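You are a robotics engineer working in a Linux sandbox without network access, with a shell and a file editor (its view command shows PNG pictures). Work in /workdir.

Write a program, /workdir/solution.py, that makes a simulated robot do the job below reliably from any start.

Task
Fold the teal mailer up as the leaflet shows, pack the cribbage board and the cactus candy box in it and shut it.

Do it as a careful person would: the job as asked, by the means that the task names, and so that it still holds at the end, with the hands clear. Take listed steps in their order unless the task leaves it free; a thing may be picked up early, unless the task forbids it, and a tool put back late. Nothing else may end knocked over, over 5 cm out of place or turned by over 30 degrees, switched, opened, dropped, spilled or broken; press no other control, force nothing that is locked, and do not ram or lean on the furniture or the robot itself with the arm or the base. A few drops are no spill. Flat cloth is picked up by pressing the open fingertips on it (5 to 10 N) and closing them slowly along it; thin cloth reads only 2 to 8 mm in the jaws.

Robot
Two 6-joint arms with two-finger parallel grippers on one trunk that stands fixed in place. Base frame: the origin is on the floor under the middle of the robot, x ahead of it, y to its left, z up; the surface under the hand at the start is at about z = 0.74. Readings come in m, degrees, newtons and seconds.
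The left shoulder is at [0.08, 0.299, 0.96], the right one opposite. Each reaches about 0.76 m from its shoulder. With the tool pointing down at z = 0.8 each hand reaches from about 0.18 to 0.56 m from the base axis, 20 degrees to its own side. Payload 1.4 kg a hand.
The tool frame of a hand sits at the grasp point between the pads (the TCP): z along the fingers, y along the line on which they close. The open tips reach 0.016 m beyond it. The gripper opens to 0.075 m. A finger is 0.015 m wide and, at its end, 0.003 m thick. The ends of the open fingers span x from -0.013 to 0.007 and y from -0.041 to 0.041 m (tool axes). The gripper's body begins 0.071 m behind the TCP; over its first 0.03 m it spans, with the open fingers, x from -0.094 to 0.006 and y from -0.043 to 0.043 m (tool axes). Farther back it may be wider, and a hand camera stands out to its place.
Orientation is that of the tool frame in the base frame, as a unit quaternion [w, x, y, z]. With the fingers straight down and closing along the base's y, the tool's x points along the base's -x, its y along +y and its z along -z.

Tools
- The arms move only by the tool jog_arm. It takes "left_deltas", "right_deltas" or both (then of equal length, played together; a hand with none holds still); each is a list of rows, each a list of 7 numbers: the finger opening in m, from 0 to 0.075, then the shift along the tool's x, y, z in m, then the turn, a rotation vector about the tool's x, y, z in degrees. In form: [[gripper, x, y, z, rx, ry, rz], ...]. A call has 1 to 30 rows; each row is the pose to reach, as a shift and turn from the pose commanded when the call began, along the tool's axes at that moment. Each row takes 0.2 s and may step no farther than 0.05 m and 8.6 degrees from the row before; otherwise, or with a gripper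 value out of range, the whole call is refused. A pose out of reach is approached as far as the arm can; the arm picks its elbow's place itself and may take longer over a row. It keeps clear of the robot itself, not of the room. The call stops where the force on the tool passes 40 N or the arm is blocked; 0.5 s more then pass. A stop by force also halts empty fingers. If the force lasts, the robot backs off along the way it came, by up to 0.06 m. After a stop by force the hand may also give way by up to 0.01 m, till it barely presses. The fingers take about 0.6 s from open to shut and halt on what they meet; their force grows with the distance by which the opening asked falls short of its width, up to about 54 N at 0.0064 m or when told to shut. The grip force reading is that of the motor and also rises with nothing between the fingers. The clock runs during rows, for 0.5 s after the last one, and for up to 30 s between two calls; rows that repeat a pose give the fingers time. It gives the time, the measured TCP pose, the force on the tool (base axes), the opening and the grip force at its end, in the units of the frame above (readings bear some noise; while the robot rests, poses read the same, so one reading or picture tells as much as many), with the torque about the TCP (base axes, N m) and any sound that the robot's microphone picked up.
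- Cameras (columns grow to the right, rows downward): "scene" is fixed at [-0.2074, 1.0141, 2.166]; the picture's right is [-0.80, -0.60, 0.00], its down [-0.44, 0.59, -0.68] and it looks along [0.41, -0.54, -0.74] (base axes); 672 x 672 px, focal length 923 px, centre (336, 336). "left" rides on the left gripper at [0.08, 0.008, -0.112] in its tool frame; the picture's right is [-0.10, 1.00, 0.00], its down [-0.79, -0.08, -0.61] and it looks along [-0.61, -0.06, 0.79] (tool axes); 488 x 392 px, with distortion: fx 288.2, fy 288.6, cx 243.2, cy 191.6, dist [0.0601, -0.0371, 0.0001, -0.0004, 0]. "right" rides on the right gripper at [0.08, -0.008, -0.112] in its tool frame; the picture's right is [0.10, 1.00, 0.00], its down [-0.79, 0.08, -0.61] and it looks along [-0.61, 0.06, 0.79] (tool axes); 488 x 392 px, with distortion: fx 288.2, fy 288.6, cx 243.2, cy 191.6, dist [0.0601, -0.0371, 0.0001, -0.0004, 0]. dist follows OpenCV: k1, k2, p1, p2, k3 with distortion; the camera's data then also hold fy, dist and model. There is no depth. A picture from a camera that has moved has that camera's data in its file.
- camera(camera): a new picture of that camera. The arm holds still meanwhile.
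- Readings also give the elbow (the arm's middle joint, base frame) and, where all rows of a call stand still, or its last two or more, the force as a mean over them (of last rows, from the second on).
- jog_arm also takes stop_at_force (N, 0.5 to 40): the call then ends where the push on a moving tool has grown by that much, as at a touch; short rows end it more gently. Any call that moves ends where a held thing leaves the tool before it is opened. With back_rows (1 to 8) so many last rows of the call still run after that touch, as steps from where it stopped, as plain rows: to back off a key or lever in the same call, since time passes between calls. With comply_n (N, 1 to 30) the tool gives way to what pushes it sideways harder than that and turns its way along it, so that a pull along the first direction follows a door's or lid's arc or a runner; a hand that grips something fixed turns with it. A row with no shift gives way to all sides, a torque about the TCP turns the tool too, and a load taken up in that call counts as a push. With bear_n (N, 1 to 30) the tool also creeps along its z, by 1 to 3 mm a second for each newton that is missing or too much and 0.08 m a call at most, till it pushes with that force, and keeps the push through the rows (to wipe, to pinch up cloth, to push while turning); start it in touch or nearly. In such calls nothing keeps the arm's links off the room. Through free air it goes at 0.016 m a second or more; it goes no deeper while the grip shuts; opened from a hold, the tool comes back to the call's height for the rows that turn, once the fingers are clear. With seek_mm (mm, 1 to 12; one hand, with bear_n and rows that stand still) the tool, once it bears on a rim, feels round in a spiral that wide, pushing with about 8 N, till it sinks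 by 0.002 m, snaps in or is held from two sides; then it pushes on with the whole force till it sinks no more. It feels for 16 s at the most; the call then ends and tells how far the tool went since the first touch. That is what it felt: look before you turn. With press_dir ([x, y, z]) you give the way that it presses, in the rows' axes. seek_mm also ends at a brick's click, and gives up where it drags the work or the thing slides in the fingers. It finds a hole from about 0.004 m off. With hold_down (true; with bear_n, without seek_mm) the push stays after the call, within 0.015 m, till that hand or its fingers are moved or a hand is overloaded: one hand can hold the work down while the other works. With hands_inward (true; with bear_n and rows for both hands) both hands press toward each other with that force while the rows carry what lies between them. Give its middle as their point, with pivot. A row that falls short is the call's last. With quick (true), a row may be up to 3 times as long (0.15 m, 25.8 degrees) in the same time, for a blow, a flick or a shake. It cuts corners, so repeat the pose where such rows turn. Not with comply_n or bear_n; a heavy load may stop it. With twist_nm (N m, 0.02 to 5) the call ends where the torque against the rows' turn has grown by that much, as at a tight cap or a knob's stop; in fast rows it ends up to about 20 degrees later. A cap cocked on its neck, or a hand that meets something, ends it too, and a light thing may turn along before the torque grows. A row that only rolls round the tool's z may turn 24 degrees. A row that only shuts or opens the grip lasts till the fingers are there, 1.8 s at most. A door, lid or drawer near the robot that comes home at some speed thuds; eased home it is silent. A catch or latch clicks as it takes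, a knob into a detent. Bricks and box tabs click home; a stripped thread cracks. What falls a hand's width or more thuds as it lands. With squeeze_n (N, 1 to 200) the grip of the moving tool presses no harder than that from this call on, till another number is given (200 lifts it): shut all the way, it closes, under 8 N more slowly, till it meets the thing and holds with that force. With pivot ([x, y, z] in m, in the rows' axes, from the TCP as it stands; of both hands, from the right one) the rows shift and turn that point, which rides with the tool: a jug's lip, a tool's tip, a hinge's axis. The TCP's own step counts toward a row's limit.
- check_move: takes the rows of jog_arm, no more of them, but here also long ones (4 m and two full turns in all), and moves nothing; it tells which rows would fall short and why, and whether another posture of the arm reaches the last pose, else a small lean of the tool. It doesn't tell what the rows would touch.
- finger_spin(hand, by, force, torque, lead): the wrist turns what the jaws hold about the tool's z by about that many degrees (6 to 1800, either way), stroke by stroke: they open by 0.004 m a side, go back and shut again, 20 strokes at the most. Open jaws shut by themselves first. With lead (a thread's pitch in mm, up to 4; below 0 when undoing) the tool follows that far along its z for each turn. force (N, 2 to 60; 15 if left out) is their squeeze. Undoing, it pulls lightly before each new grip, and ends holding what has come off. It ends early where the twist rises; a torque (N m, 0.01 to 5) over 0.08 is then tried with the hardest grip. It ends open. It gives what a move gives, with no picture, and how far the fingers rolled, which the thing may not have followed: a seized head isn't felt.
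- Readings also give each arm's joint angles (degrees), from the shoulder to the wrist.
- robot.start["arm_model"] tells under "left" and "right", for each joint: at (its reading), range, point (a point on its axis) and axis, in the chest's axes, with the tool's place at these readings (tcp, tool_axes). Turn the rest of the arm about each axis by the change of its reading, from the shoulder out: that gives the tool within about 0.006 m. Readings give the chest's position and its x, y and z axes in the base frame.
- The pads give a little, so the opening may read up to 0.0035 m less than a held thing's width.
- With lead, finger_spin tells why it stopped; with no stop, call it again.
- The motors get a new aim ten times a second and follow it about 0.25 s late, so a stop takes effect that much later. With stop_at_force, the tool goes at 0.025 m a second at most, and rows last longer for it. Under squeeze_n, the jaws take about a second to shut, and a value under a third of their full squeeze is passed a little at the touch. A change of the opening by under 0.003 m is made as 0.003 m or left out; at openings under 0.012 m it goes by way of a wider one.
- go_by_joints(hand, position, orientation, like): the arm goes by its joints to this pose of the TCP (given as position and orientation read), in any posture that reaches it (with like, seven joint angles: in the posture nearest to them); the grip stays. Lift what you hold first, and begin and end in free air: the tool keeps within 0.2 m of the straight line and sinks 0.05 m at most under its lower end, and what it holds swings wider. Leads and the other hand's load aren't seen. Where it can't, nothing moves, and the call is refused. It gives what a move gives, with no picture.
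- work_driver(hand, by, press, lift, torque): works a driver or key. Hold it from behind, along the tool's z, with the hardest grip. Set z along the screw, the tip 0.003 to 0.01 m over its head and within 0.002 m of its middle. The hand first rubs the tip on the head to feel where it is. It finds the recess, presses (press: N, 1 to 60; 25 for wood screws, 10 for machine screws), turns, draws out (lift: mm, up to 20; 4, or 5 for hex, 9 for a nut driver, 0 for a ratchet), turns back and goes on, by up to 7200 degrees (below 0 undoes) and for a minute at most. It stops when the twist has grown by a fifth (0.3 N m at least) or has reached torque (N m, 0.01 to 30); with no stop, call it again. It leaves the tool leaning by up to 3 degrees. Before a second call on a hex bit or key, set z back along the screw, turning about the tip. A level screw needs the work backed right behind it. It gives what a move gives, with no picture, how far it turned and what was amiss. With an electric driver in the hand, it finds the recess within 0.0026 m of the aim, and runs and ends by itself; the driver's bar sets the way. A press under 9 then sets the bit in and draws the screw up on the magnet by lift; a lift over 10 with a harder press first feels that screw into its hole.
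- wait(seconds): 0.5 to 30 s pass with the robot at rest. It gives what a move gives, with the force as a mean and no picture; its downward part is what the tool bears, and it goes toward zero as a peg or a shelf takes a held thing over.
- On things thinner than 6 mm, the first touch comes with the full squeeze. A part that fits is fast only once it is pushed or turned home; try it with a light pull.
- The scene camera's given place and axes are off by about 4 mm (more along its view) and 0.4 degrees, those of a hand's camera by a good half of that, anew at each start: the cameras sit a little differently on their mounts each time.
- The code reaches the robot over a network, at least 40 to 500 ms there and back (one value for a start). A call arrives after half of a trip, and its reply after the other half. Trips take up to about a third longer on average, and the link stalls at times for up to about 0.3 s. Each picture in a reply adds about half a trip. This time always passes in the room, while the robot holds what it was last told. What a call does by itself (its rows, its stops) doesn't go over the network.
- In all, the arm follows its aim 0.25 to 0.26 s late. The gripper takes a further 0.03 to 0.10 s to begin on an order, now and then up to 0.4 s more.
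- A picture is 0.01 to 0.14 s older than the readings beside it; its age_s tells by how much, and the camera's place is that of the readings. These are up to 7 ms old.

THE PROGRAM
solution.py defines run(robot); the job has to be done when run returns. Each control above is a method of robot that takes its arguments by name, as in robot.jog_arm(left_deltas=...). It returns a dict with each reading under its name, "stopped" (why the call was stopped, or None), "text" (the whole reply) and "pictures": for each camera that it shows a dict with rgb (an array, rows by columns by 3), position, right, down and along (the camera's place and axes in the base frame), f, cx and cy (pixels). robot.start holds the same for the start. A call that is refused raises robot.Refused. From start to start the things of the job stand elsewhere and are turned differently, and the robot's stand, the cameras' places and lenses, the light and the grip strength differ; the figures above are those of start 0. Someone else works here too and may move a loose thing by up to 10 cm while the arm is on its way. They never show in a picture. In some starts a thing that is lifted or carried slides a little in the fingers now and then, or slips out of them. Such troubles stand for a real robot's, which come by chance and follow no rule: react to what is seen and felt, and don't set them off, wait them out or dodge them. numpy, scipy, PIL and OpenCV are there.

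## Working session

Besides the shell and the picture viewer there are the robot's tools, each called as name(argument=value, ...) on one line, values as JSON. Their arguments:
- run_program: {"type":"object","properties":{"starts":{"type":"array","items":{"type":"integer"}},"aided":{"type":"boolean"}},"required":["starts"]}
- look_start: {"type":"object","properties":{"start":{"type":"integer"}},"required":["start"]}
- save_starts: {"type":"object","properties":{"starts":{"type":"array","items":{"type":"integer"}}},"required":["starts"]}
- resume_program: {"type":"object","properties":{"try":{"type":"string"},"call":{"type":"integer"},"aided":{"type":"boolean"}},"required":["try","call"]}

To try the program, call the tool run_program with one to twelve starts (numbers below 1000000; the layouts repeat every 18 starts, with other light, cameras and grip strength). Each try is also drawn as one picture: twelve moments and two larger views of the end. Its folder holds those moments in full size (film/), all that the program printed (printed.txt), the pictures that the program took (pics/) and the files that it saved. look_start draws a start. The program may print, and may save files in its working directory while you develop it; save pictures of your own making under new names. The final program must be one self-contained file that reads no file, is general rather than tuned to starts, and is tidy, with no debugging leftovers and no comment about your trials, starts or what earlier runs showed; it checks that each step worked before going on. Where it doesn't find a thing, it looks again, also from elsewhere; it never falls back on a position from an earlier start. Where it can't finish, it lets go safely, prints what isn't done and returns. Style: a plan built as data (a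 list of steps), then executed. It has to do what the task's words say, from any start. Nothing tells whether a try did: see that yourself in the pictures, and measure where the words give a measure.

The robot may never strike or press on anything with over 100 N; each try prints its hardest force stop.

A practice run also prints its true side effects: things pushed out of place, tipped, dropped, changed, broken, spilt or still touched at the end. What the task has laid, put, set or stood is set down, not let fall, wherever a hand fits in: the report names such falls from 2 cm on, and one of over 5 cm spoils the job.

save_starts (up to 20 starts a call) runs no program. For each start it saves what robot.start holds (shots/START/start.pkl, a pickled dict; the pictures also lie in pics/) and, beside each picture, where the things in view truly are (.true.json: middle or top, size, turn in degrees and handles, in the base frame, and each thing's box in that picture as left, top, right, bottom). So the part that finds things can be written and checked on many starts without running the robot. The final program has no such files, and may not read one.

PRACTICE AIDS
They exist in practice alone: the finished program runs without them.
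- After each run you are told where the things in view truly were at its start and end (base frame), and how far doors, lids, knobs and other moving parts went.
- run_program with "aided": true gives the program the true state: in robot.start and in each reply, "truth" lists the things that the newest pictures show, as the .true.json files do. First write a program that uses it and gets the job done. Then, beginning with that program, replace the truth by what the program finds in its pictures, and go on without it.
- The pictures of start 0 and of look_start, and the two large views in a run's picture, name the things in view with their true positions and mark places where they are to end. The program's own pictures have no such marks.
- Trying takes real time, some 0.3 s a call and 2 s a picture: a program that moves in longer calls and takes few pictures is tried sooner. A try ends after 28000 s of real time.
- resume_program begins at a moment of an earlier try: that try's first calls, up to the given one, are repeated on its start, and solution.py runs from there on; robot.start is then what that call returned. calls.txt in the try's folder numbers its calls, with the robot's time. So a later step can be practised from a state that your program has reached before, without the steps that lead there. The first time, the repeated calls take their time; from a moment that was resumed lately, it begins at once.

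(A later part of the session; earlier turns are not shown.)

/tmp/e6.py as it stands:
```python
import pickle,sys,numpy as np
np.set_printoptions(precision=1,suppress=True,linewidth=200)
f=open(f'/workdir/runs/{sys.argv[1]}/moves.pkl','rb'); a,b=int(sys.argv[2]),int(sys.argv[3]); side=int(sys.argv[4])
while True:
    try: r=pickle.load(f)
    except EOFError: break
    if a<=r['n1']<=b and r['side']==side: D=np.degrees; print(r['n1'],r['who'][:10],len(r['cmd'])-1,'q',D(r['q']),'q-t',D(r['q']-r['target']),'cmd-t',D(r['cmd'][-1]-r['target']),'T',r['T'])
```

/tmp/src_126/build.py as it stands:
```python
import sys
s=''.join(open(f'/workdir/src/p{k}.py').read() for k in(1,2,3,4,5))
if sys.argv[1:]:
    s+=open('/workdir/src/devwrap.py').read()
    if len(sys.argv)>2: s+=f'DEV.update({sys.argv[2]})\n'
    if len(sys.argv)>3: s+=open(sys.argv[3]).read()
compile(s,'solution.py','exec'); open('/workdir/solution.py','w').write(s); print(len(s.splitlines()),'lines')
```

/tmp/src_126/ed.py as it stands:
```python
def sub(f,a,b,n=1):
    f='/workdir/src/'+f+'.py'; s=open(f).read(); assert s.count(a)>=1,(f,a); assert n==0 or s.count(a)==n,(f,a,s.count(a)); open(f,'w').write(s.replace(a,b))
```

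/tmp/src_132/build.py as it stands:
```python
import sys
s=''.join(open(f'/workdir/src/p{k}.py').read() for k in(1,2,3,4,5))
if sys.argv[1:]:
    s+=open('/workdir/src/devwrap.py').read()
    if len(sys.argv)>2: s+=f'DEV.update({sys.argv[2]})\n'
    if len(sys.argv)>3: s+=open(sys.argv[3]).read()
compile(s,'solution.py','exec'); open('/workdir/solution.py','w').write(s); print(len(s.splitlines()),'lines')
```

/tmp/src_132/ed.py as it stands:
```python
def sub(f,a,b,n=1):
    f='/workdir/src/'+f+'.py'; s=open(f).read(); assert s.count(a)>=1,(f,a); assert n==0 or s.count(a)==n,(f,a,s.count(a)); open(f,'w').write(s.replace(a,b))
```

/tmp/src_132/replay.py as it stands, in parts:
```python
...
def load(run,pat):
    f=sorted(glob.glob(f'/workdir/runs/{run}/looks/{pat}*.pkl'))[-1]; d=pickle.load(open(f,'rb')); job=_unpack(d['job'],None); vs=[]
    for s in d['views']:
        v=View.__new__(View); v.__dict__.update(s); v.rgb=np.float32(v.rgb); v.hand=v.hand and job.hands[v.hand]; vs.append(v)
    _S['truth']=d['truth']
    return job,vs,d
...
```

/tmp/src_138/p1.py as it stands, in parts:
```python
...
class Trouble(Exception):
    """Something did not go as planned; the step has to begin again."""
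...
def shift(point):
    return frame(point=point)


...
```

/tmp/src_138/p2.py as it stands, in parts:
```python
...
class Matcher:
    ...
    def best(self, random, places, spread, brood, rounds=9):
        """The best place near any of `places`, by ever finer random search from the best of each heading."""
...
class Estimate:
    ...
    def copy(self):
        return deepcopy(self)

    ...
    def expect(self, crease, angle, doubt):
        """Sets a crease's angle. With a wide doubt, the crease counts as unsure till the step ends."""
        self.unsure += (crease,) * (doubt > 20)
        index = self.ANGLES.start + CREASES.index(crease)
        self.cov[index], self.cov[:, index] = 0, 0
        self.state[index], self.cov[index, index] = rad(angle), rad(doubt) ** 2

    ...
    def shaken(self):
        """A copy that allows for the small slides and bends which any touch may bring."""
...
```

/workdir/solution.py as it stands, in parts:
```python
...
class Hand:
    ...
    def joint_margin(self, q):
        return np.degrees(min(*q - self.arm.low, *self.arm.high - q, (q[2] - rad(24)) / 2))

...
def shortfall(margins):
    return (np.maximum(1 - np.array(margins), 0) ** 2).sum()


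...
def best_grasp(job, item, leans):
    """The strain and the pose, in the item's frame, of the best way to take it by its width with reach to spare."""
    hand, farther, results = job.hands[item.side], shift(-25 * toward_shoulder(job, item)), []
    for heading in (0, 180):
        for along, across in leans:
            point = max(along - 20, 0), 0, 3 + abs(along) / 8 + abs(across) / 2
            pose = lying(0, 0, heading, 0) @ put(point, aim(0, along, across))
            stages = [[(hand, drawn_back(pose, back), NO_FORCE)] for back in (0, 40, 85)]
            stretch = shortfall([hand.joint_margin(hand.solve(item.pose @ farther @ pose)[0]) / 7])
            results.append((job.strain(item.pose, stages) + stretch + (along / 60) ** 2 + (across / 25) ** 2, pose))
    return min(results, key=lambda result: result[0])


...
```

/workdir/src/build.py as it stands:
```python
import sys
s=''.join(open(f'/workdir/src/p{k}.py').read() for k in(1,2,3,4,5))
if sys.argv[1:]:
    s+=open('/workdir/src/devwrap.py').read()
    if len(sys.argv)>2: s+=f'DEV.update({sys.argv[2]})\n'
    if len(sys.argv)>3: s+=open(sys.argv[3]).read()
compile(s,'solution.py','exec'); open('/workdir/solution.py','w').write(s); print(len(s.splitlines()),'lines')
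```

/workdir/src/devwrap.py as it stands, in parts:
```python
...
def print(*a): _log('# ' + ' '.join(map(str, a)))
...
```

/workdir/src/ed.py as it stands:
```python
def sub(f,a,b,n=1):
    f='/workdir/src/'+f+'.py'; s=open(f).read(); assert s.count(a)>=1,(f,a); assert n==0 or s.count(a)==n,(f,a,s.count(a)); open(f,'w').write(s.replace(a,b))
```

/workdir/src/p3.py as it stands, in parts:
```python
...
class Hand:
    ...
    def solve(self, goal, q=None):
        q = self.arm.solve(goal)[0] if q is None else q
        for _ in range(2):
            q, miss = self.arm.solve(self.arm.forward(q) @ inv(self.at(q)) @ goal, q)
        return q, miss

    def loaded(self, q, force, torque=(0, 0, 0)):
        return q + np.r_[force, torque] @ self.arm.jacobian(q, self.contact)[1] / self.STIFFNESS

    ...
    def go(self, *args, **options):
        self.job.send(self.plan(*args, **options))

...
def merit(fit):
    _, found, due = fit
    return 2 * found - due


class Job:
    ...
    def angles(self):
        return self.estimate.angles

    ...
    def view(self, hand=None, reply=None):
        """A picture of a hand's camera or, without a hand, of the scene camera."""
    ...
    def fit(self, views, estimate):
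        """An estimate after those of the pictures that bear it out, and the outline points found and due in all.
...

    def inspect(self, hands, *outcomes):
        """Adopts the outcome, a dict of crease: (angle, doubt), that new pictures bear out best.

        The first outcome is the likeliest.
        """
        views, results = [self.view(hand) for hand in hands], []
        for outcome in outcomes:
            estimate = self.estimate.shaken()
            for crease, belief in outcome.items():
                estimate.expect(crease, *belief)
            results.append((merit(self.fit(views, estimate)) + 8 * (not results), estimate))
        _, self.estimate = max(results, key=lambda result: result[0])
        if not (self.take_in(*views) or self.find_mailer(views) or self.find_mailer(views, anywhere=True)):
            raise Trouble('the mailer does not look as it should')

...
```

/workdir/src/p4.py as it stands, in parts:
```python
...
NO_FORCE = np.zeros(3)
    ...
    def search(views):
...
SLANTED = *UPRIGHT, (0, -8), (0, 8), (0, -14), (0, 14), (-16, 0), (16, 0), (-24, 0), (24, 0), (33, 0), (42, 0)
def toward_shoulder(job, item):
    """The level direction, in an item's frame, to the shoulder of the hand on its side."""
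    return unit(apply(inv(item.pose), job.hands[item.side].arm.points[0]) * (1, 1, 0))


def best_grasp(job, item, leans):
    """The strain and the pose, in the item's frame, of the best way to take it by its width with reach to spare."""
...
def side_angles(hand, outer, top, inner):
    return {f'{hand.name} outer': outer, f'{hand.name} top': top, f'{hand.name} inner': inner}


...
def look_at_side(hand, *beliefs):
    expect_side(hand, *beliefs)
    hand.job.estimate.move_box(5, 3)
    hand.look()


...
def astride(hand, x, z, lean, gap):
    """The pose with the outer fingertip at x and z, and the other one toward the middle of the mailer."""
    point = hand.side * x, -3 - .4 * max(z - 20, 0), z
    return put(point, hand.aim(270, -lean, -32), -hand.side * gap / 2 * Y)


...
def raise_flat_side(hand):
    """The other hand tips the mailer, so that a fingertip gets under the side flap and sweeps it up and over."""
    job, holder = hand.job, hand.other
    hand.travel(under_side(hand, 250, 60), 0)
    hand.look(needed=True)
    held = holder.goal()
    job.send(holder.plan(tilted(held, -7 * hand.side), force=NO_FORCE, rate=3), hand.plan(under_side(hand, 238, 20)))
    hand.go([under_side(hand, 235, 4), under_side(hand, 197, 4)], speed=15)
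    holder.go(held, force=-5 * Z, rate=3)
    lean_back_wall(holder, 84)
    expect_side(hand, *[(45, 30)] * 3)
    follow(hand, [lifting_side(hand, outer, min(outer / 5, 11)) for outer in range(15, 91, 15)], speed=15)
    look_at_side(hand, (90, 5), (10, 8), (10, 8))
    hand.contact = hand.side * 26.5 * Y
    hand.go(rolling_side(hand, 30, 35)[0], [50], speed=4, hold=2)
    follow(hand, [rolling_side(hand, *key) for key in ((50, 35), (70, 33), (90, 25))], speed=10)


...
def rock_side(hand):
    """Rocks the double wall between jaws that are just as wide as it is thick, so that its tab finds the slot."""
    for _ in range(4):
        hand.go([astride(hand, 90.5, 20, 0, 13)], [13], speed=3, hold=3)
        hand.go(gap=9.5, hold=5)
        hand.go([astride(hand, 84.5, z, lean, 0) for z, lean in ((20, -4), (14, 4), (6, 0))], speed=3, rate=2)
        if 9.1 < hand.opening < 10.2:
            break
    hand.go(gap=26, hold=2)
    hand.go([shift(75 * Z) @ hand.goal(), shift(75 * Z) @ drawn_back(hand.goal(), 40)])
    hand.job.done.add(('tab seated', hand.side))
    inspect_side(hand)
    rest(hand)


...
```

```bash
cd /workdir; cat > /tmp/e.py <<'E'
exec(open('/workdir/src/ed.py').read())
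sub('p4', """        hand.go([astride(hand, 84.5, z, lean, 0) for z, lean in ((20, -4), (14, 4), (6, 0))], speed=3, rate=2)
        if 9.1 < hand.opening < 10.2:
""", """        hand.go([astride(hand, 84.5, z, lean, 0) for z, lean in ((20, -4), (14, 4), (6, 0))],
                force=np.outer((0, 4, 10), -Z), speed=3, rate=2, hold=3)
        hand.go(force=NO_FORCE, learn=False)
        if 9.1 < hand.opening < 10.2:
""")
E
python3 /tmp/e.py; python3 src/build.py dev "halt=2, stop='fold the left back'"
```

```text
2540 lines
```

resume_program(try="139_start122", call=606, aided=true)

```text
start 122: the program ran to its end; ended at 827 s after 78 calls; force stops 0; side effects: prize box left back ear is still touched; picture: runs/140_start122/film.png
truly, at the start (base frame, m): teal mailer middle [0.421, 0.043, 0.741], turned -109.0 degrees; cribbage board middle [0.648, 0.306, 0.748], turned -80.0 degrees; teal mailer inside top [0.425, 0.042, 0.743], turned -109.0 degrees; cactus candy box middle [0.542, -0.253, 0.749], turned -55.0 degrees; teal mailer right inner wall middle [0.358, -0.135, 0.741], turned to -0.0 degrees (shut 90.0, open 0.0); teal mailer right wall top middle [0.37, -0.103, 0.741], turned to -0.0 degrees (shut 90.0, open 0.0); teal mailer left inner wall middle [0.484, 0.221, 0.741], turned to -0.0 degrees (shut 90.0, open 0.0); teal mailer left front ear middle [0.38, 0.172, 0.741], turned to -0.0 degrees (shut 90.0, open 0.0)
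truly, at the end (base frame, m): teal mailer middle [0.384, 0.033, 0.742], turned -86.0 degrees; cribbage board middle [0.354, 0.397, 0.748], turned -180.0 degrees; cactus candy box middle [0.361, -0.419, 0.749], turned 180.0 degrees; teal mailer left back ear middle [0.425, 0.143, 0.771], turned to 4.0 degrees (shut 90.0, open 0.0); teal mailer left outer wall middle [0.375, 0.152, 0.742], turned to 0.7 degrees (shut 90.0, open 0.0); teal mailer left lid wing middle [0.425, 0.136, 0.854], turned to 0.8 degrees (shut 90.0, open 0.0); teal mailer left wall top middle [0.373, 0.187, 0.742], turned to 0.9 degrees (shut 90.0, open 0.0); teal mailer left inner wall middle [0.37, 0.221, 0.744], turned to 0.6 degrees (shut 90.0, open 0.0); teal mailer left front ear middle [0.324, 0.136, 0.772], turned to -0.8 degrees (shut 90.0, open 0.0); teal mailer back wall middle [0.434, 0.036, 0.773], turned to 91.2 degrees (shut 90.0, open 0.0); teal mailer lid middle [0.433, 0.036, 0.854], turned to 0.2 degrees (shut 90.0, open 0.0); teal mailer front wall middle [0.332, 0.029, 0.773], turned to 88.5 degrees (shut 90.0, open 0.0); teal mailer tuck flap middle [0.431, 0.036, 0.932], turned to -0.0 degrees (shut 90.0, open 0.0); teal mailer right wall top middle [0.39, -0.052, 0.805], turned to 90.8 degrees (shut 90.0, open 0.0); teal mailer right outer wall middle [0.39, -0.056, 0.773], turned to 89.6 degrees (shut 90.0, open 0.0); teal mailer right lid wing middle [0.439, -0.064, 0.854], turned to 0.7 degrees (shut 90.0, open 0.0)
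truly, parts that move: teal mailer right inner wall turns from 90 (shut) to 0 (open) degrees: -0 at the start, -0.1 to 112.4 on the way, 88.5 at the end; teal mailer right wall top turns from 90 (shut) to 0 (open) degrees: -0 at the start, -0.1 to 90.9 on the way, 90.8 at the end; teal mailer left inner wall turns from 90 (shut) to 0 (open) degrees: -0 at the start, -0 to 0.7 on the way, 0.6 at the end; teal mailer left front ear turns from 90 (shut) to 0 (open) degrees: -0 at the start, -8.5 to -0 on the way, -0.8 at the end; teal mailer left wall top turns from 90 (shut) to 0 (open) degrees: -0 at the start, -0.1 to 3.6 on the way, 0.9 at the end; teal mailer left outer wall turns from 90 (shut) to 0 (open) degrees: -0 at the start, -0 to 2.8 on the way, 0.7 at the end; teal mailer front wall turns from 90 (shut) to 0 (open) degrees: 0 at the start, 0 to 140.6 on the way, 88.5 at the end; teal mailer left back ear turns from 90 (shut) to 0 (open) degrees: 0 at the start, -5.6 to 7.1 on the way, 4 at the end
stopped
box[388 50 -86] err[4 17 0] fr=88 ba=90 li=2 lfe=-4(-1) lbe=2 lw=3 rfe=90 rbe=90 ro=89 rt=88(91) ri=91
```

```bash
cd /workdir; W=130 ./lg 140_start122 0 2000 | grep -E "rock_side|^==|click|inspect" | cut -c1-130; cat > /tmp/v.py <<'E'
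exec(open('/workdir/src/replay.py').read())
import re
for run in ('139_start122','139_start118','139_start121','139_start132','139_start134','139_start152','138_start100','138_start104'):
    L=open(f'/workdir/runs/{run}/log.txt').read().split('\n')
    for i,l in enumerate(L):
        if 'LOOK' in l and 'raise_flat_side' in L[i-1] and re.search(r'\[-?(7|8)\d -?\d+ 1\d\d\]',L[i-1]):
            n=int(l.split()[0]); job,vs,d=load(run,f'{n:03d}'); h=vs[0].hand; res=[]
            for st in (((90,5),(10,8),(10,8)),((5,8),(3,5),(3,5))):
                e=job.estimate.copy()
                for c,b in side_angles(h,*st).items(): e.expect(c,*b)
                res.append(job.fit(vs,e)[1:])
            print(run,n,h.name,*[f'{a:.0f}/{b:.0f}' for a,b in res])
E
python3 /tmp/v.py
```

```text
== roll the right side wall over | call 606 t=733 real=0 cpu=1 chk=0 | box[383 53 -88] err[4 17 0] fr=82 ba=89 li=3(0) lfe=-4(-1) 
636 rock_side |r[86 -6 18] e[2 -3 -2] F[0 0 -1] g11.2/1 M[387 32 -85 1] ri=109
638 rock_side |r[87 -6 18] e[3 -3 -2] F[1 0 -1] g8.8/23 lbe=2
640 rock_side |r[85 -7 14] e[0 -4 8] F[3 -3 15] g8.3/51 ri=112
642 rock_side |r[86 -4 16] e[1 -2 10] F[4 -5 8] g8.5/51 
644 rock_side |r[85 -2 19] e[1 1 -1] F[0 -1 -2] g12.9/1 ri=108
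646 rock_side |r[86 -2 19] e[2 1 -1] F[1 -1 -1] g9.2/8 ri=111
648 rock_side |r[84 -7 8] e[0 -4 2] F[1 -1 11] g9.2/8 rt=76 ri=104
650 rock_side |r[85 -5 10] e[1 -2 4] F[2 -2 4] g9.2/8 
652 rock_side |r[83 -1 10] e[-2 2 4] F[0 -1 1] g26.2/0 
654 rock_side |r[81 -24 118] e[-3 0 3] F[-1 2 0] g26.2/0 
  inspect ro90>90 rt75>83 ri105>113 339/410 | ro52>90 rt50>48 ri62>59 307/400 | ro20>29 rt3>3 ri3>3 261/439
== press the right tab home | call 659 t=794 real=71 cpu=9 chk=12 | box[391 50 -85] err[4 17 -1] fr=82 ba=89 li=3(0) lfe=-3(-1) lb
  inspect ro90>90 rt75>81 ri105>114 370/446 | ro52>75 rt50>49 ri62>62 294/378 | ro20>20 rt3>3 ri3>3 242/347
  ! {'heard': 'click'}
== fold the left back ear in | call 684 t=827 real=105 cpu=14 chk=18 | box[388 50 -86] err[4 17 0] fr=88 ba=90 li=2 lfe=-4(-1) lbe
139_start122 454 right 87/151 148/177
139_start122 526 right 120/147 78/174
139_start118 459 right 122/165 84/187
139_start118 623 left 143/191 91/210
139_start121 607 right 137/184 89/218
139_start121 775 left 157/192 95/165
139_start132 506 right 91/157 71/182
139_start132 674 left 146/174 87/201
139_start134 463 right 156/192 93/210
139_start134 666 left 148/196 94/213
139_start152 442 right 152/179 100/205
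139_start152 600 left 143/177 85/185
138_start100 497 right 145/181 94/201
138_start100 663 left 150/192 92/180
138_start104 597 right 155/189 94/199
138_start104 753 left 155/179 97/181
```

```bash
cd /workdir; cat > /tmp/e.py <<'E'
exec(open('/workdir/src/ed.py').read())
sub('p3', '''    def inspect(self, hands, *outcomes):
        """Adopts the outcome, a dict of crease: (angle, doubt), that new pictures bear out best.

        The first outcome is the likeliest.
        """
        views, results = [self.view(hand) for hand in hands], []
        for outcome in outcomes:
''', '''    def likeliest(self, views, outcomes):
        """The estimate for that outcome, a dict of crease: (angle, doubt), which the pictures bear out best.

        The first outcome is the expected one.
        """
        results = []
        for outcome in outcomes:
''')
sub('p3', '''        _, self.estimate = max(results, key=lambda result: result[0])
''', '''        return max(results, key=lambda result: result[0])[1]

    def inspect(self, hands, *outcomes):
        """Finds out from new pictures which outcome a move has had."""
        views = [self.view(hand) for hand in hands]
        self.estimate = self.likeliest(views, outcomes)
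''')
sub('p4', '''    look_at_side(hand, (90, 5), (10, 8), (10, 8))
''', '''    states = [side_angles(hand, (outer, 6), (8, 8), (8, 8)) for outer in (90, 5)]
    if job.likeliest([job.view(hand)], states).angles[f'{hand.name} outer'] < 45:
        raise Trouble('the finger has missed the side flap')
    look_at_side(hand, (90, 5), (10, 8), (10, 8))
''')
E
python3 /tmp/e.py; cat > /tmp/v.py <<'E'
exec(open('/workdir/src/replay.py').read())
import re
for f in sorted(glob.glob('/workdir/runs/13[289]_start*/log.txt')):
    L=open(f).read().split('\n'); run=f.split('/')[3]; out=[]
    for i,l in enumerate(L):
        if 'LOOK' in l and 'raise_flat_side' in L[i-1] and re.search(r'\[-?(7|8)\d -?\d+ 1\d\d\]',L[i-1]):
            n=int(l.split()[0])
            try: job,vs,d=load(run,f'{n:03d}')
            except Exception as e: continue
            h=vs[0].hand; res=[]
            if not hasattr(job.estimate,'calibrated'): job.estimate.calibrated={None,1,-1}
            for o in (90,5):
                e=job.estimate.shaken()
                for c,b in side_angles(h,(o,6),(8,8),(8,8)).items(): e.expect(c,*b)
                res.append(merit(job.fit(vs,e)))
            out.append(f'{h.name[0]}{res[0]:.0f}:{res[1]:.0f}')
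    print(run[4:],*out,end=' | ')
E
python3 /tmp/v.py; echo; W=150 ./lg 139_start121 17 58 | grep -vE "clear_hands|rest "
```

```text
start100 | start103 | start104 | start59 | start62 | start64 | start100 r120:-17 l116:12 | start103 r87:-32 l132:3 | start104 r119:1 l130:10 | start114 r27:-45 l124:2 | start115 r110:1 l80:-21 | start116 r119:0 l97:-33 | start118 r97:-28 l97:-28 | start121 r99:-15 l124:25 | start122 r36:132 r94:-14 | start132 r50:-35 l120:-27 | start134 r132:3 l103:-24 | start152 r127:3 l115:-6 | 
17 LOOK lrslrs 853/960 l[-10 9 -2] r[-4 1 -1] box[428 -78 -61] err[2 1 0] 
17 ITEM cribb 9v [694 249 49] err[2 3 1]
17 ITEM candy 9v [419 -362 53] err[2 1 0]
== put the cribbage board aside | call 17 t=16 real=15 cpu=5 chk=1 | box[428 -78 -61] err[2 1 0] 
19 approach |l[-130 316 71] e[-1 -1 -1] F[-2 0 0] g74.9/0 
20 ITEM cribb 1v [709 247 48] err[17 1 0]
22 pick_up |l[-128 374 42] e[7 7 15] F[-3 -3 1] g74.9/0 
24 pick_up |l[-124 382 40] e[17 0 32] F[-9 -13 11] g74.9/0 
  ! {'stopped': 'stopped in row 4 (left hand): the arm was blocked (hand on something outside); the commanded pose is now the measured one', 'stopped 
26 pick_up |l[-136 361 -8] e[0 0 0] F[2 2 0] g41.3/55 
TROUBLE a move was stopped: stopped in row 4 (left hand): the arm was blocked (hand on something outside); the commanded pose is now the measured one
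#   a move was stopped: stopped in row 4 (left hand): the arm was blocked (hand on something outside); the commanded pose is now the measured one
41 LOOK lrs 408/429 l[0 1 -1] r[1 1 0] box[427 -78 -61] err[1 1 0] 
  inspect  408/429 |  408/429 |  408/429 |  408/429
== put the cribbage board aside | call 41 t=39 real=37 cpu=11 chk=3 | box[427 -78 -61] err[1 1 0] 
43 approach |l[-166 337 100] e[-2 2 7] F[-2 -2 0] g74.9/0 
44 ITEM cribb 1v [697 247 46] err[1 0 0]
46 pull_in |l[-145 359 40] e[2 -1 6] F[-1 -2 -1] 
48 pull_in |l[-151 353 13] e[-4 -7 -6] F[-1 -2 11] 
50 pull_in |l[-294 288 16] e[-11 -6 -2] F[2 0 7] 
52 pull_in |l[-291 289 18] e[-8 -6 -1] F[0 -2 5] 
54 pull_in |l[-292 290 81] e[-1 1 2] F[-1 0 0] 
57 ITEM cribb 3v [577 341 47] err[0 2 0]
== put the cribbage board aside | call 57 t=57 real=48 cpu=12 chk=5 | box[427 -78 -61] err[1 1 0] 
```

```bash
cd /workdir; cat > /tmp/v.py <<'E'
exec(open('/workdir/src/replay.py').read())
job,vs,d=load('139_start121','020_item')
it=job.items['cribbage board']; h=job.left
for place in ([694,249,49],[709,247,48],[692,246,48],[692,246,-132]):
    it.place=np.array(place,float)
    c,pose=best_grasp(job,it,SLANTED)
    q,miss=h.solve(it.pose@pose); q2,m2=h.solve(it.pose@shift(-25*toward_shoulder(job,it))@pose)
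    print(place,round(c,2),np.degrees(q).round(),round(miss,1),np.degrees(q2).round(),round(m2,1),(it.pose@pose)[:3,2:].round(2).T, np.degrees(h.loaded(q,0*Z)).round())
print(np.degrees(h.arm.low).round(),np.degrees(h.arm.high).round())
E
python3 /tmp/v.py; python3 /tmp/e6.py 139_start121 19 26 -1 | cut -c1-200
```

```text
[694, 249, 49] 0.64 [ 13.  73.  42.  35. 125.  56.] 0.0 [ 13.  75.  33.  43. 125.  56.] 176.4 [[  0.4   0.5  -0.7]
 [679.6 232.4 748.2]] [ 13.  73.  42.  35. 125.  56.]
[709, 247, 48] 2.38 [ 13.  80.  28.  42. 124.  55.] 0.0 [ 13.  78.  22.  50. 124.  55.] 241.1 [[  0.5   0.5  -0.7]
 [694.3 230.7 748.2]] [ 13.  80.  28.  42. 124.  55.]
[692, 246, 48] 0.7 [ 14.  71.  45.  33. 124.  55.] 0.0 [ 13.  76.  32.  42. 124.  55.] 150.5 [[  0.5   0.5  -0.7]
 [677.3 229.7 748.2]] [ 14.  71.  45.  33. 124.  55.]
[692, 246, -132] 0.7 [ 14.  71.  45.  33. 124.  55.] 0.0 [ 13.  76.  32.  42. 124.  55.] 150.5 [[  0.5   0.5  -0.7]
 [677.3 229.7 748.2]] [ 14.  71.  45.  33. 124.  55.]
[-148.  -88.   15.  -88.    2. -118.] [173. 118. 175.  88. 178. 118.]
19 approach:1 13 q [ 18.8  60.8  50.6  43.3 126.6  63.4] q-t [-0.   0.1 -0.1  0.4 -0.2  0.1] cmd-t [ 0.2  0.6 -0.6  0.4  0.5  0.4] T [-0.02, 0.03, 0.01]
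22 pick_up:13 4 q [ 14.6  72.3  36.2  39.  124.8  56.4] q-t [ 0.  -0.9 -0.8 -0.9  0.1 -0. ] cmd-t [-0.2  0.6 -0.5 -0.7 -0.2 -0.4] T [-0.01, -0.04, 0.02]
24 pick_up:13 4 q [ 14.2  73.3  34.9  37.1 124.1  54.6] q-t [ 1.1 -5.3  4.6 -3.  -0.1 -0.1] cmd-t [-0.2  1.1 -0.2  0.8 -0.3 -0.4] T [-0.21, -0.24, -0.2]
```

```bash
cd /workdir; cat > /tmp/e.py <<'E'
exec(open('/workdir/src/ed.py').read())
sub('p4', """            stretch = shortfall([hand.joint_margin(hand.solve(item.pose @ farther @ pose)[0]) / 7])
""", """            q, miss = hand.solve(item.pose @ farther @ pose)
            stretch = shortfall([(hand.joint_margin(q) - miss) / 7])
""")
E
python3 /tmp/e.py; python3 /tmp/v.py | cut -c1-60 | head -8;  python3 /tmp/far.py; awk 'length>120' src/p*.py; python3 src/build.py; python3 -m pyflakes solution.py 2>&1 | head
mkdir -p /tmp/src_141 && cp src/p*.py /tmp/src_141/
```

```text
[694, 249, 49] 49.52 [  14.   82.   27.   53.  109. -118.] 0
 [694.  249.  746. ]] [  14.   82.   27.   53.  109. -118.]
[709, 247, 48] 366.96 [  13.   99.   15.   70.  109. -118.] 
 [709.  247.  746. ]] [  13.   99.   15.   70.  109. -118.]
[692, 246, 48] 482.39 [ 14.  71.  45.  33. 124.  55.] 0.0 [ 
 [677.3 229.7 748.2]] [ 14.  71.  45.  33. 124.  55.]
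[692, 246, -132] 482.39 [ 14.  71.  45.  33. 124.  55.] 0.0 
 [677.3 229.7 748.2]] [ 14.  71.  45.  33. 124.  55.]
0 cribb [697. 408. -89.] cost 6823.68 lean 14 elbow 15 | pull lean 30 elbow 48
1 cribb [611. 167. 176.] cost 0.17 lean 24 elbow 56 | pull lean 30 elbow 96
6 cribb [591. 437. -14.] cost 0.16 lean 24 elbow 62 | pull lean 30 elbow 102
7 cribb [ 625.  330. -161.] cost 0.19 lean 24 elbow 56 | pull lean 30 elbow 96
8 cribb [ 526.  346. -117.] cost 0.00 lean 0 elbow 60 | pull lean 30 elbow 121
9 cribb [681. 124. -23.] cost 0.49 lean 42 elbow 65 | pull lean 30 elbow 64
11 cribb [529. 264.  51.] cost 0.00 lean 0 elbow 58 | pull lean 30 elbow 121
13 cribb [ 692.  246. -132.] cost 3033.79 lean 42 elbow 15 | pull lean 30 elbow 64
14 cribb [648. 306. -80.] cost 28.00 lean 14 elbow 41 | pull lean 30 elbow 80
15 cribb [577. 157.   6.] cost 0.16 lean 24 elbow 70 | pull lean 30 elbow 105
2379 lines
python3.13: No module named pyflakes
```

run_program(starts=[206,207,208,209,210,211,212,213,214,215,216,217])

```text
start 206: the program ran to its end; ended at 1259 s after 998 calls; force stops 1, the hardest at 40 N; side effects: none; picture: runs/141_start206/film.png
truly, at the start (base frame, m): teal mailer middle [0.293, 0.074, 0.741], turned -88.0 degrees; cribbage board middle [0.526, 0.346, 0.748], turned -117.0 degrees; teal mailer inside top [0.297, 0.074, 0.743], turned -88.0 degrees; cactus candy box middle [0.349, -0.303, 0.749], turned 143.0 degrees; teal mailer right wall top middle [0.298, -0.081, 0.741], turned to -0.0 degrees (shut 90.0, open 0.0); teal mailer right inner wall middle [0.3, -0.115, 0.741], turned to -0.0 degrees (shut 90.0, open 0.0); teal mailer right outer wall middle [0.297, -0.046, 0.741], turned to -0.0 degrees (shut 90.0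, open 0.0); teal mailer right back ear middle [0.378, -0.031, 0.741], turned to 0.0 degrees (shut 90.0, open 0.0); teal mailer right front ear middle [0.215, -0.037, 0.741], turned to -0.0 degrees (shut 90.0, open 0.0); teal mailer right lid wing middle [0.461, -0.02, 0.741], turned to 0.0 degrees (shut 90.0, open 0.0); teal mailer back wall middle [0.376, 0.077, 0.741], turned to -0.0 degrees (shut 90.0, open 0.0); teal mailer front wall middle [0.21, 0.071, 0.741], turned to 0.0 degrees (shut 90.0, open 0.0); teal mailer lid middle [0.457, 0.08, 0.741], turned to -0.0 degrees (shut 90.0, open 0.0); teal mailer tuck flap middle [0.534, 0.083, 0.741], turned to -0.0 degrees (shut 90.0, open 0.0); teal mailer left back ear middle [0.37, 0.184, 0.741], turned to 0.0 degrees (shut 90.0, open 0.0); teal mailer left inner wall middle [0.285, 0.262, 0.741], turned to -0.0 degrees (shut 90.0, open 0.0)
truly, at the end (base frame, m): teal mailer left wall top middle [0.372, 0.126, 0.804], turned to 93.9 degrees (shut 90.0, open 0.0); teal mailer left outer wall middle [0.372, 0.129, 0.773], turned to 89.6 degrees (shut 90.0, open 0.0); teal mailer left inner wall middle [0.371, 0.122, 0.773], turned to 85.5 degrees (shut 90.0, open 0.0); teal mailer left lid wing middle [0.373, 0.117, 0.779], turned to 91.2 degrees (shut 90.0, open 0.0); mailer leaflet middle [0.572, -0.361, 0.873], turned -95.0 degrees; teal mailer lid middle [0.368, 0.041, 0.802], turned to 91.4 degrees (shut 90.0, open 0.0); teal mailer right wall top middle [0.364, -0.045, 0.804], turned to 90.7 degrees (shut 90.0, open 0.0); teal mailer front wall middle [0.316, 0.043, 0.773], turned to 89.2 degrees (shut 90.0, open 0.0); teal mailer tuck flap middle [0.319, 0.043, 0.772], turned to 88.2 degrees (shut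 90.0, open 0.0); teal mailer right outer wall middle [0.364, -0.048, 0.773], turned to 89.6 degrees (shut 90.0, open 0.0); teal mailer right inner wall middle [0.365, -0.041, 0.774], turned to 88.6 degrees (shut 90.0, open 0.0); teal mailer right lid wing middle [0.366, -0.037, 0.779], turned to 89.1 degrees (shut 90.0, open 0.0); teal mailer back wall middle [0.419, 0.038, 0.773], turned to 91.2 degrees (shut 90.0, open 0.0)
truly, parts that move: teal mailer right wall top turns from 90 (shut) to 0 (open) degrees: -0 at the start, -0.1 to 93.4 on the way, 90.7 at the end; teal mailer right inner wall turns from 90 (shut) to 0 (open) degrees: -0 at the start, -0.2 to 107 on the way, 88.6 at the end; teal mailer right outer wall turns from 90 (shut) to 0 (open) degrees: -0 at the start, -0.3 to 90.5 on the way, 89.6 at the end; teal mailer right back ear turns from 90 (shut) to 0 (open) degrees: 0 at the start, -6.7 to 149.3 on the way, 89.4 at the end; teal mailer right front ear turns from 90 (shut) to 0 (open) degrees: -0 at the start, -8.3 to 151.5 on the way, 89.4 at the end; teal mailer right lid wing turns from 90 (shut) to 0 (open) degrees: 0 at the start, 0 to 149.3 on the way, 89.1 at the end; teal mailer back wall turns from 90 (shut) to 0 (open) degrees: -0 at the start, -0.4 to 139.5 on the way, 91.2 at the end; teal mailer front wall turns from 90 (shut) to 0 (open) degrees: 0 at the start, 0 to 140.5 on the way, 89.2 at the end
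find the mailer and the items
put the cribbage board aside
put the candy box aside
slide the blank into place
slide the blank into place
lift the front wall
lift the front wall
  a move was stopped: stopped in row 2 (left hand): the force on the tool passed its limit at 40 N (the readings are from after the stop); the commanded pose is now the measured one
lift the front wall
lift the front wall
lift the front wall
lift the front wall
lift the front wall
raise the front wall
make the front wall stay up
raise the back wall
make the back wall stay up
fold the right back ear in
fold the right front ear in
roll the right side wall over
press the right tab home
fold the left back ear in
fold the left front ear in
roll the left side wall over
press the left tab home
pack the cribbage board
pack the candy box
fold the lid's left wing in
fold the lid's right wing in
bend the tuck flap
shut the lid
the mailer is packed and shut

start 207: the program ran to its end; ended at 1060 s after 865 calls; force stops 0; side effects: none; picture: runs/141_start207/film.png
truly, at the start (base frame, m): teal mailer middle [0.457, -0.052, 0.742], turned -71.0 degrees; cribbage board middle [0.681, 0.124, 0.748], turned -23.0 degrees; teal mailer inside top [0.46, -0.051, 0.743], turned -71.0 degrees; cactus candy box middle [0.466, -0.387, 0.749], turned 4.0 degrees; teal mailer right front ear middle [0.416, -0.18, 0.742], turned to -0.0 degrees (shut 90.0, open 0.0); teal mailer right wall top middle [0.508, -0.198, 0.742], turned to -0.0 degrees (shut 90.0, open 0.0); teal mailer front wall middle [0.379, -0.079, 0.742], turned to 0.0 degrees (shut 90.0, open 0.0); teal mailer right outer wall middle [0.497, -0.165, 0.742], turned to -0.0 degrees (shut 90.0, open 0.0); teal mailer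 right inner wall middle [0.519, -0.23, 0.742], turned to -0.0 degrees (shut 90.0, open 0.0); teal mailer right back ear middle [0.569, -0.126, 0.741], turned to 0.0 degrees (shut 90.0, open 0.0); teal mailer left front ear middle [0.344, 0.022, 0.742], turned to -0.0 degrees (shut 90.0, open 0.0); teal mailer back wall middle [0.535, -0.024, 0.741], turned to 0.0 degrees (shut 90.0, open 0.0); teal mailer left inner wall middle [0.394, 0.126, 0.742], turned to 0.0 degrees (shut 90.0, open 0.0); teal mailer left outer wall middle [0.417, 0.061, 0.742], turned to -0.0 degrees (shut 90.0, open 0.0); mailer leaflet middle [0.668, -0.452, 0.873], turned -90.0 degrees; teal mailer right lid wing middle [0.645, -0.091, 0.742], turned to 0.0 degrees (shut 90.0, open 0.0)
truly, at the end (base frame, m): teal mailer middle [0.362, 0.045, 0.741], turned -93.0 degrees; teal mailer left wall top middle [0.366, 0.13, 0.804], turned to 92.9 degrees (shut 90.0, open 0.0); teal mailer left outer wall middle [0.366, 0.134, 0.773], turned to 89.6 degrees (shut 90.0, open 0.0); teal mailer left inner wall middle [0.366, 0.126, 0.774], turned to 86.4 degrees (shut 90.0, open 0.0); teal mailer left lid wing middle [0.367, 0.122, 0.779], turned to 90.7 degrees (shut 90.0, open 0.0); teal mailer lid middle [0.362, 0.045, 0.802], turned to 91.4 degrees (shut 90.0, open 0.0); teal mailer front wall middle [0.31, 0.048, 0.773], turned to 89.2 degrees (shut 90.0, open 0.0); teal mailer tuck flap middle [0.313, 0.048, 0.772], turned to 88.2 degrees (shut 90.0, open 0.0); teal mailer right wall top middle [0.357, -0.04, 0.804], turned to 91.5 degrees (shut 90.0, open 0.0); teal mailer right outer wall middle [0.357, -0.043, 0.773], turned to 89.6 degrees (shut 90.0, open 0.0); teal mailer right inner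 wall middle [0.358, -0.036, 0.774], turned to 87.9 degrees (shut 90.0, open 0.0); teal mailer right lid wing middle [0.359, -0.032, 0.779], turned to 89.6 degrees (shut 90.0, open 0.0); teal mailer back wall middle [0.413, 0.042, 0.773], turned to 91.2 degrees (shut 90.0, open 0.0); mailer leaflet middle [0.668, -0.452, 0.873], turned -90.0 degrees
truly, parts that move: teal mailer right front ear turns from 90 (shut) to 0 (open) degrees: -0 at the start, -6.9 to 156.9 on the way, 89.5 at the end; teal mailer right wall top turns from 90 (shut) to 0 (open) degrees: -0 at the start, -0.1 to 92.9 on the way, 91.5 at the end; teal mailer front wall turns from 90 (shut) to 0 (open) degrees: 0 at the start, 0 to 139.9 on the way, 89.2 at the end; teal mailer right outer wall turns from 90 (shut) to 0 (open) degrees: -0 at the start, -0.1 to 90.7 on the way, 89.6 at the end; teal mailer right inner wall turns from 90 (shut) to 0 (open) degrees: -0 at the start, -0.2 to 111 on the way, 87.9 at the end; teal mailer right back ear turns from 90 (shut) to 0 (open) degrees: 0 at the start, -6.8 to 151.1 on the way, 89.5 at the end; teal mailer left front ear turns from 90 (shut) to 0 (open) degrees: -0 at the start, -6.9 to 155.6 on the way, 89.4 at the end; teal mailer back wall turns from 90 (shut) to 0 (open) degrees: 0 at the start, -0.2 to 139.4 on the way, 91.2 at the end
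find the mailer and the items
put the cribbage board aside
slide the blank into place
lift the front wall
lift the front wall
lift the front wall
lift the front wall
raise the front wall
make the front wall stay up
raise the back wall
make the back wall stay up
fold the right back ear in
fold the right front ear in
roll the right side wall over
press the right tab home
fold the left back ear in
fold the left front ear in
roll the left side wall over
press the left tab home
pack the cribbage board
pack the candy box
fold the lid's left wing in
fold the lid's right wing in
bend the tuck flap
shut the lid
the mailer is packed and shut

start 208: the program ran to its end; ended at 999 s after 868 calls; force stops 2, the hardest at 40 N; side effects: none; picture: runs/141_start208/film.png
truly, at the start (base frame, m): teal mailer middle [0.47, 0.033, 0.741], turned 47.0 degrees; cribbage board middle [0.316, 0.357, 0.748], turned -155.0 degrees; teal mailer inside top [0.467, 0.036, 0.743], turned 47.0 degrees; cactus candy box middle [0.323, -0.207, 0.749], turned 82.0 degrees; teal mailer left inner wall middle [0.342, -0.105, 0.741], turned to -0.0 degrees (shut 90.0, open 0.0); teal mailer left wall top middle [0.365, -0.08, 0.741], turned to -0.0 degrees (shut 90.0, open 0.0); teal mailer left outer wall middle [0.388, -0.055, 0.741], turned to -0.0 degrees (shut 90.0, open 0.0); teal mailer left back ear middle [0.337, 0.01, 0.741], turned to 0.0 degrees (shut 90.0, open 0.0); teal mailer left front ear middle [0.457, -0.101, 0.741], turned to -0.0 degrees (shut 90.0, open 0.0); teal mailer left lid wing middle [0.281, 0.071, 0.741], turned to 0.0 degrees (shut 90.0, open 0.0); teal mailer front wall middle [0.53, -0.023, 0.741], turned to 0.0 degrees (shut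 90.0, open 0.0); teal mailer back wall middle [0.408, 0.09, 0.741], turned to -0.0 degrees (shut 90.0, open 0.0); mailer leaflet middle [0.579, -0.329, 0.873], turned -84.0 degrees; teal mailer lid middle [0.349, 0.145, 0.741], turned to -0.0 degrees (shut 90.0, open 0.0); teal mailer tuck flap middle [0.291, 0.198, 0.741], turned to -0.0 degrees (shut 90.0, open 0.0); teal mailer right back ear middle [0.482, 0.168, 0.741], turned to 0.0 degrees (shut 90.0, open 0.0)
truly, at the end (base frame, m): teal mailer middle [0.408, 0.047, 0.741], turned -103.0 degrees; cribbage board middle [0.338, 0.409, 0.748], turned 180.0 degrees; cactus candy box middle [0.306, -0.41, 0.749], turned -1.0 degrees; teal mailer left front ear middle [0.378, 0.164, 0.771], turned to -0.7 degrees (shut 90.0, open 0.0); teal mailer left inner wall middle [0.45, 0.231, 0.743], turned to 0.7 degrees (shut 90.0, open 0.0); teal mailer left wall top middle [0.442, 0.198, 0.742], turned to 0.8 degrees (shut 90.0, open 0.0); teal mailer left outer wall middle [0.434, 0.164, 0.742], turned to 0.6 degrees (shut 90.0, open 0.0); teal mailer left lid wing middle [0.498, 0.129, 0.853], turned to 0.7 degrees (shut 90.0, open 0.0); teal mailer right wall top middle [0.38, -0.077, 0.794], turned to 52.3 degrees (shut 90.0, open 0.0); teal mailer right lid wing middle [0.453, -0.066, 0.853], turned to 2.5 degrees (shut 90.0, open 0.0); mailer leaflet middle [0.579, -0.329, 0.873], turned -84.0 degrees; teal mailer left back ear middle [0.486, 0.14, 0.771], turned to 1.5 degrees (shut 90.0, open 0.0); teal mailer front wall middle [0.355, 0.059, 0.773], turned to 84.2 degrees (shut 90.0, open 0.0); teal mailer right inner wall middle [0.387, -0.047, 0.804], turned to 63.1 degrees (shut 90.0, open 0.0); teal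 mailer right outer wall middle [0.384, -0.058, 0.766], turned to 51.6 degrees (shut 90.0, open 0.0); teal mailer right front ear middle [0.358, -0.03, 0.774], turned to 86.7 degrees (shut 90.0, open 0.0)
truly, parts that move: teal mailer left inner wall turns from 90 (shut) to 0 (open) degrees: -0 at the start, -0.1 to 1.1 on the way, 0.7 at the end; teal mailer left wall top turns from 90 (shut) to 0 (open) degrees: -0 at the start, -0 to 3.4 on the way, 0.8 at the end; teal mailer left outer wall turns from 90 (shut) to 0 (open) degrees: -0 at the start, -0 to 2.8 on the way, 0.6 at the end; teal mailer left back ear turns from 90 (shut) to 0 (open) degrees: 0 at the start, -3 to 9.6 on the way, 1.5 at the end; teal mailer left front ear turns from 90 (shut) to 0 (open) degrees: -0 at the start, -10.7 to 0.4 on the way, -0.7 at the end; teal mailer left lid wing turns from 90 (shut) to 0 (open) degrees: 0 at the start, 0 to 1.3 on the way, 0.7 at the end; teal mailer front wall turns from 90 (shut) to 0 (open) degrees: 0 at the start, 0 to 141.6 on the way, 84.2 at the end; teal mailer back wall turns from 90 (shut) to 0 (open) degrees: -0 at the start, -0.1 to 138.5 on the way, 80.6 at the end
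find the mailer and the items
put the cribbage board aside
put the candy box aside
slide the blank into place
slide the blank into place
slide the blank into place
lift the front wall
lift the front wall
lift the front wall
lift the front wall
  a move was stopped: stopped in row 2 (left hand): the force on the tool passed its limit at 40 N (the readings are from after the stop); the commanded pose is now the measured one
lift the front wall
raise the front wall
  a move was stopped: stopped in row 2 (left hand): the force on the tool passed its limit at 40 N (the readings are from after the stop); the commanded pose is now the measured one
raise the front wall
make the front wall stay up
raise the back wall
make the back wall stay up
fold the right back ear in
fold the right back ear in
fold the right front ear in
roll the right side wall over
roll the right side wall over
roll the right side wall over
roll the right side wall over
press the right tab home
roll the right side wall over
press the right tab home
roll the right side wall over
not done: roll the right side wall over; work the right tab into its slot; press the right tab home; fold the left back ear in; fold the left front ear in; roll the left side wall over; work the left tab into its slot; press the left tab home; pack the cribbage board; pack the candy box; fold the lid's left wing in; fold the lid's right wing in; bend the tuck flap; shut the lid

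start 209: the program ran to its end; ended at 1305 s after 976 calls; force stops 0; side effects: none; picture: runs/141_start209/film.png
truly, at the start (base frame, m): teal mailer middle [0.408, 0.015, 0.741], turned -99.0 degrees; cribbage board middle [0.529, 0.264, 0.748], turned 51.0 degrees; teal mailer inside top [0.412, 0.014, 0.743], turned -99.0 degrees; cactus candy box middle [0.23, -0.162, 0.749], turned 91.0 degrees; teal mailer right front ear middle [0.31, -0.079, 0.741], turned to -0.0 degrees (shut 90.0, open 0.0); teal mailer right outer wall middle [0.389, -0.104, 0.741], turned to -0.0 degrees (shut 90.0, open 0.0); teal mailer right wall top middle [0.383, -0.138, 0.741], turned to -0.0 degrees (shut 90.0, open 0.0); teal mailer right inner wall middle [0.378, -0.172, 0.741], turned to -0.0 degrees (shut 90.0, open 0.0); teal mailer front wall middle [0.326, 0.028, 0.741], turned to 0.0 degrees (shut 90.0, open 0.0); teal mailer right back ear middle [0.471, -0.104, 0.741], turned to 0.0 degrees (shut 90.0, open 0.0); teal mailer back wall middle [0.49, 0.002, 0.741], turned to -0.0 degrees (shut 90.0, open 0.0); teal mailer left front ear middle [0.344, 0.134, 0.741], turned to -0.0 degrees (shut 90.0, open 0.0); teal mailer right lid wing middle [0.554, -0.11, 0.741], turned to 0.0 degrees (shut 90.0, open 0.0); teal mailer left outer wall middle [0.427, 0.133, 0.741], turned to -0.0 degrees (shut 90.0, open 0.0); teal mailer lid middle [0.57, -0.011, 0.741], turned to -0.0 degrees (shut 90.0, open 0.0); teal mailer left back ear middle [0.505, 0.108, 0.741], turned to 0.0 degrees (shut 90.0, open 0.0)
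truly, at the end (base frame, m): teal mailer left wall top middle [0.362, 0.136, 0.804], turned to 93.4 degrees (shut 90.0, open 0.0); teal mailer left outer wall middle [0.362, 0.14, 0.773], turned to 89.6 degrees (shut 90.0, open 0.0); teal mailer left inner wall middle [0.362, 0.133, 0.773], turned to 85.9 degrees (shut 90.0, open 0.0); teal mailer left lid wing middle [0.363, 0.128, 0.779], turned to 91.4 degrees (shut 90.0, open 0.0); teal mailer lid middle [0.363, 0.051, 0.802], turned to 91.3 degrees (shut 90.0, open 0.0); teal mailer front wall middle [0.31, 0.051, 0.773], turned to 89.2 degrees (shut 90.0, open 0.0); teal mailer tuck flap middle [0.313, 0.051, 0.772], turned to 88.3 degrees (shut 90.0, open 0.0); teal mailer right wall top middle [0.363, -0.034, 0.805], turned to 89.8 degrees (shut 90.0, open 0.0); teal mailer back wall middle [0.413, 0.051, 0.773], turned to 91.2 degrees (shut 90.0, open 0.0); teal mailer right outer wall middle [0.363, -0.037, 0.773], turned to 89.6 degrees (shut 90.0, open 0.0); teal mailer right inner wall middle [0.363, -0.03, 0.774], turned to 89.5 degrees (shut 90.0, open 0.0); teal mailer right lid wing middle [0.364, -0.026, 0.779], turned to 89.0 degrees (shut 90.0, open 0.0); mailer leaflet middle [0.589, -0.425, 0.873], turned -90.0 degrees
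truly, parts that move: teal mailer right front ear turns from 90 (shut) to 0 (open) degrees: -0 at the start, -10.3 to 156.7 on the way, 89.5 at the end; teal mailer right outer wall turns from 90 (shut) to 0 (open) degrees: -0 at the start, -0 to 90.7 on the way, 89.6 at the end; teal mailer right wall top turns from 90 (shut) to 0 (open) degrees: -0 at the start, -0 to 93.4 on the way, 89.8 at the end; teal mailer right inner wall turns from 90 (shut) to 0 (open) degrees: -0 at the start, -0.1 to 108.1 on the way, 89.5 at the end; teal mailer front wall turns from 90 (shut) to 0 (open) degrees: 0 at the start, 0 to 141.4 on the way, 89.2 at the end; teal mailer right back ear turns from 90 (shut) to 0 (open) degrees: 0 at the start, -4.3 to 143.5 on the way, 89.4 at the end; teal mailer back wall turns from 90 (shut) to 0 (open) degrees: -0 at the start, -0 to 137.6 on the way, 91.2 at the end; teal mailer left front ear turns from 90 (shut) to 0 (open) degrees: -0 at the start, -10.3 to 151.1 on the way, 89.4 at the end
find the mailer and the items
put the cribbage board aside
put the candy box aside
  the arm would meet the robot's body
put the candy box aside
  the arm would meet the robot's body
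put the candy box aside
slide the blank into place
slide the blank into place
lift the front wall
lift the front wall
lift the front wall
lift the front wall
raise the front wall
make the front wall stay up
raise the back wall
make the back wall stay up
fold the right back ear in
fold the right front ear in
fold the right front ear in
roll the right side wall over
press the right tab home
fold the left back ear in
fold the left front ear in
roll the left side wall over
press the left tab home
pack the cribbage board
pack the candy box
fold the lid's left wing in
fold the lid's right wing in
bend the tuck flap
shut the lid
the mailer is packed and shut

start 210: the program ran to its end; ended at 1147 s after 970 calls; force stops 0; side effects: none; picture: runs/141_start210/film.png
truly, at the start (base frame, m): teal mailer middle [0.39, 0.114, 0.741], turned -82.0 degrees; cribbage board middle [0.516, 0.422, 0.748], turned -146.0 degrees; teal mailer inside top [0.394, 0.115, 0.743], turned -82.0 degrees; cactus candy box middle [0.325, -0.238, 0.749], turned 148.0 degrees; teal mailer right front ear middle [0.324, -0.003, 0.741], turned to -0.0 degrees (shut 90.0, open 0.0); teal mailer front wall middle [0.308, 0.103, 0.741], turned to 0.0 degrees (shut 90.0, open 0.0); teal mailer right outer wall middle [0.406, -0.005, 0.741], turned to -0.0 degrees (shut 90.0, open 0.0); teal mailer right wall top middle [0.411, -0.039, 0.741], turned to -0.0 degrees (shut 90.0, open 0.0); teal mailer right inner wall middle [0.415, -0.073, 0.741], turned to -0.0 degrees (shut 90.0, open 0.0); teal mailer left front ear middle [0.295, 0.21, 0.741], turned to -0.0 degrees (shut 90.0, open 0.0); teal mailer left outer wall middle [0.375, 0.233, 0.741], turned to -0.0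 degrees (shut 90.0, open 0.0); teal mailer left wall top middle [0.37, 0.268, 0.741], turned to -0.0 degrees (shut 90.0, open 0.0); teal mailer right back ear middle [0.485, 0.018, 0.741], turned to 0.0 degrees (shut 90.0, open 0.0); teal mailer left inner wall middle [0.366, 0.301, 0.741], turned to -0.0 degrees (shut 90.0, open 0.0); teal mailer left back ear middle [0.457, 0.231, 0.741], turned to 0.0 degrees (shut 90.0, open 0.0); teal mailer back wall middle [0.473, 0.125, 0.741], turned to -0.0 degrees (shut 90.0, open 0.0)
truly, at the end (base frame, m): teal mailer left wall top middle [0.36, 0.126, 0.804], turned to 91.5 degrees (shut 90.0, open 0.0); teal mailer left outer wall middle [0.36, 0.129, 0.773], turned to 89.6 degrees (shut 90.0, open 0.0); teal mailer left lid wing middle [0.361, 0.118, 0.779], turned to 89.5 degrees (shut 90.0, open 0.0); teal mailer left inner wall middle [0.36, 0.122, 0.774], turned to 87.8 degrees (shut 90.0, open 0.0); teal mailer lid middle [0.358, 0.041, 0.802], turned to 91.3 degrees (shut 90.0, open 0.0); teal mailer right wall top middle [0.355, -0.044, 0.804], turned to 91.7 degrees (shut 90.0, open 0.0); teal mailer front wall middle [0.306, 0.042, 0.773], turned to 89.2 degrees (shut 90.0, open 0.0); teal mailer tuck flap middle [0.309, 0.042, 0.772], turned to 88.3 degrees (shut 90.0, open 0.0); teal mailer right outer wall middle [0.355, -0.048, 0.773], turned to 89.6 degrees (shut 90.0, open 0.0); teal mailer right inner wall middle [0.355, -0.04, 0.774], turned to 87.7 degrees (shut 90.0, open 0.0); teal mailer right lid wing middle [0.357, -0.036, 0.779], turned to 89.5 degrees (shut 90.0, open 0.0); teal mailer back wall middle [0.408, 0.039, 0.773], turned to 91.2 degrees (shut 90.0, open 0.0); mailer leaflet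 middle [0.62, -0.321, 0.873], turned -91.0 degrees
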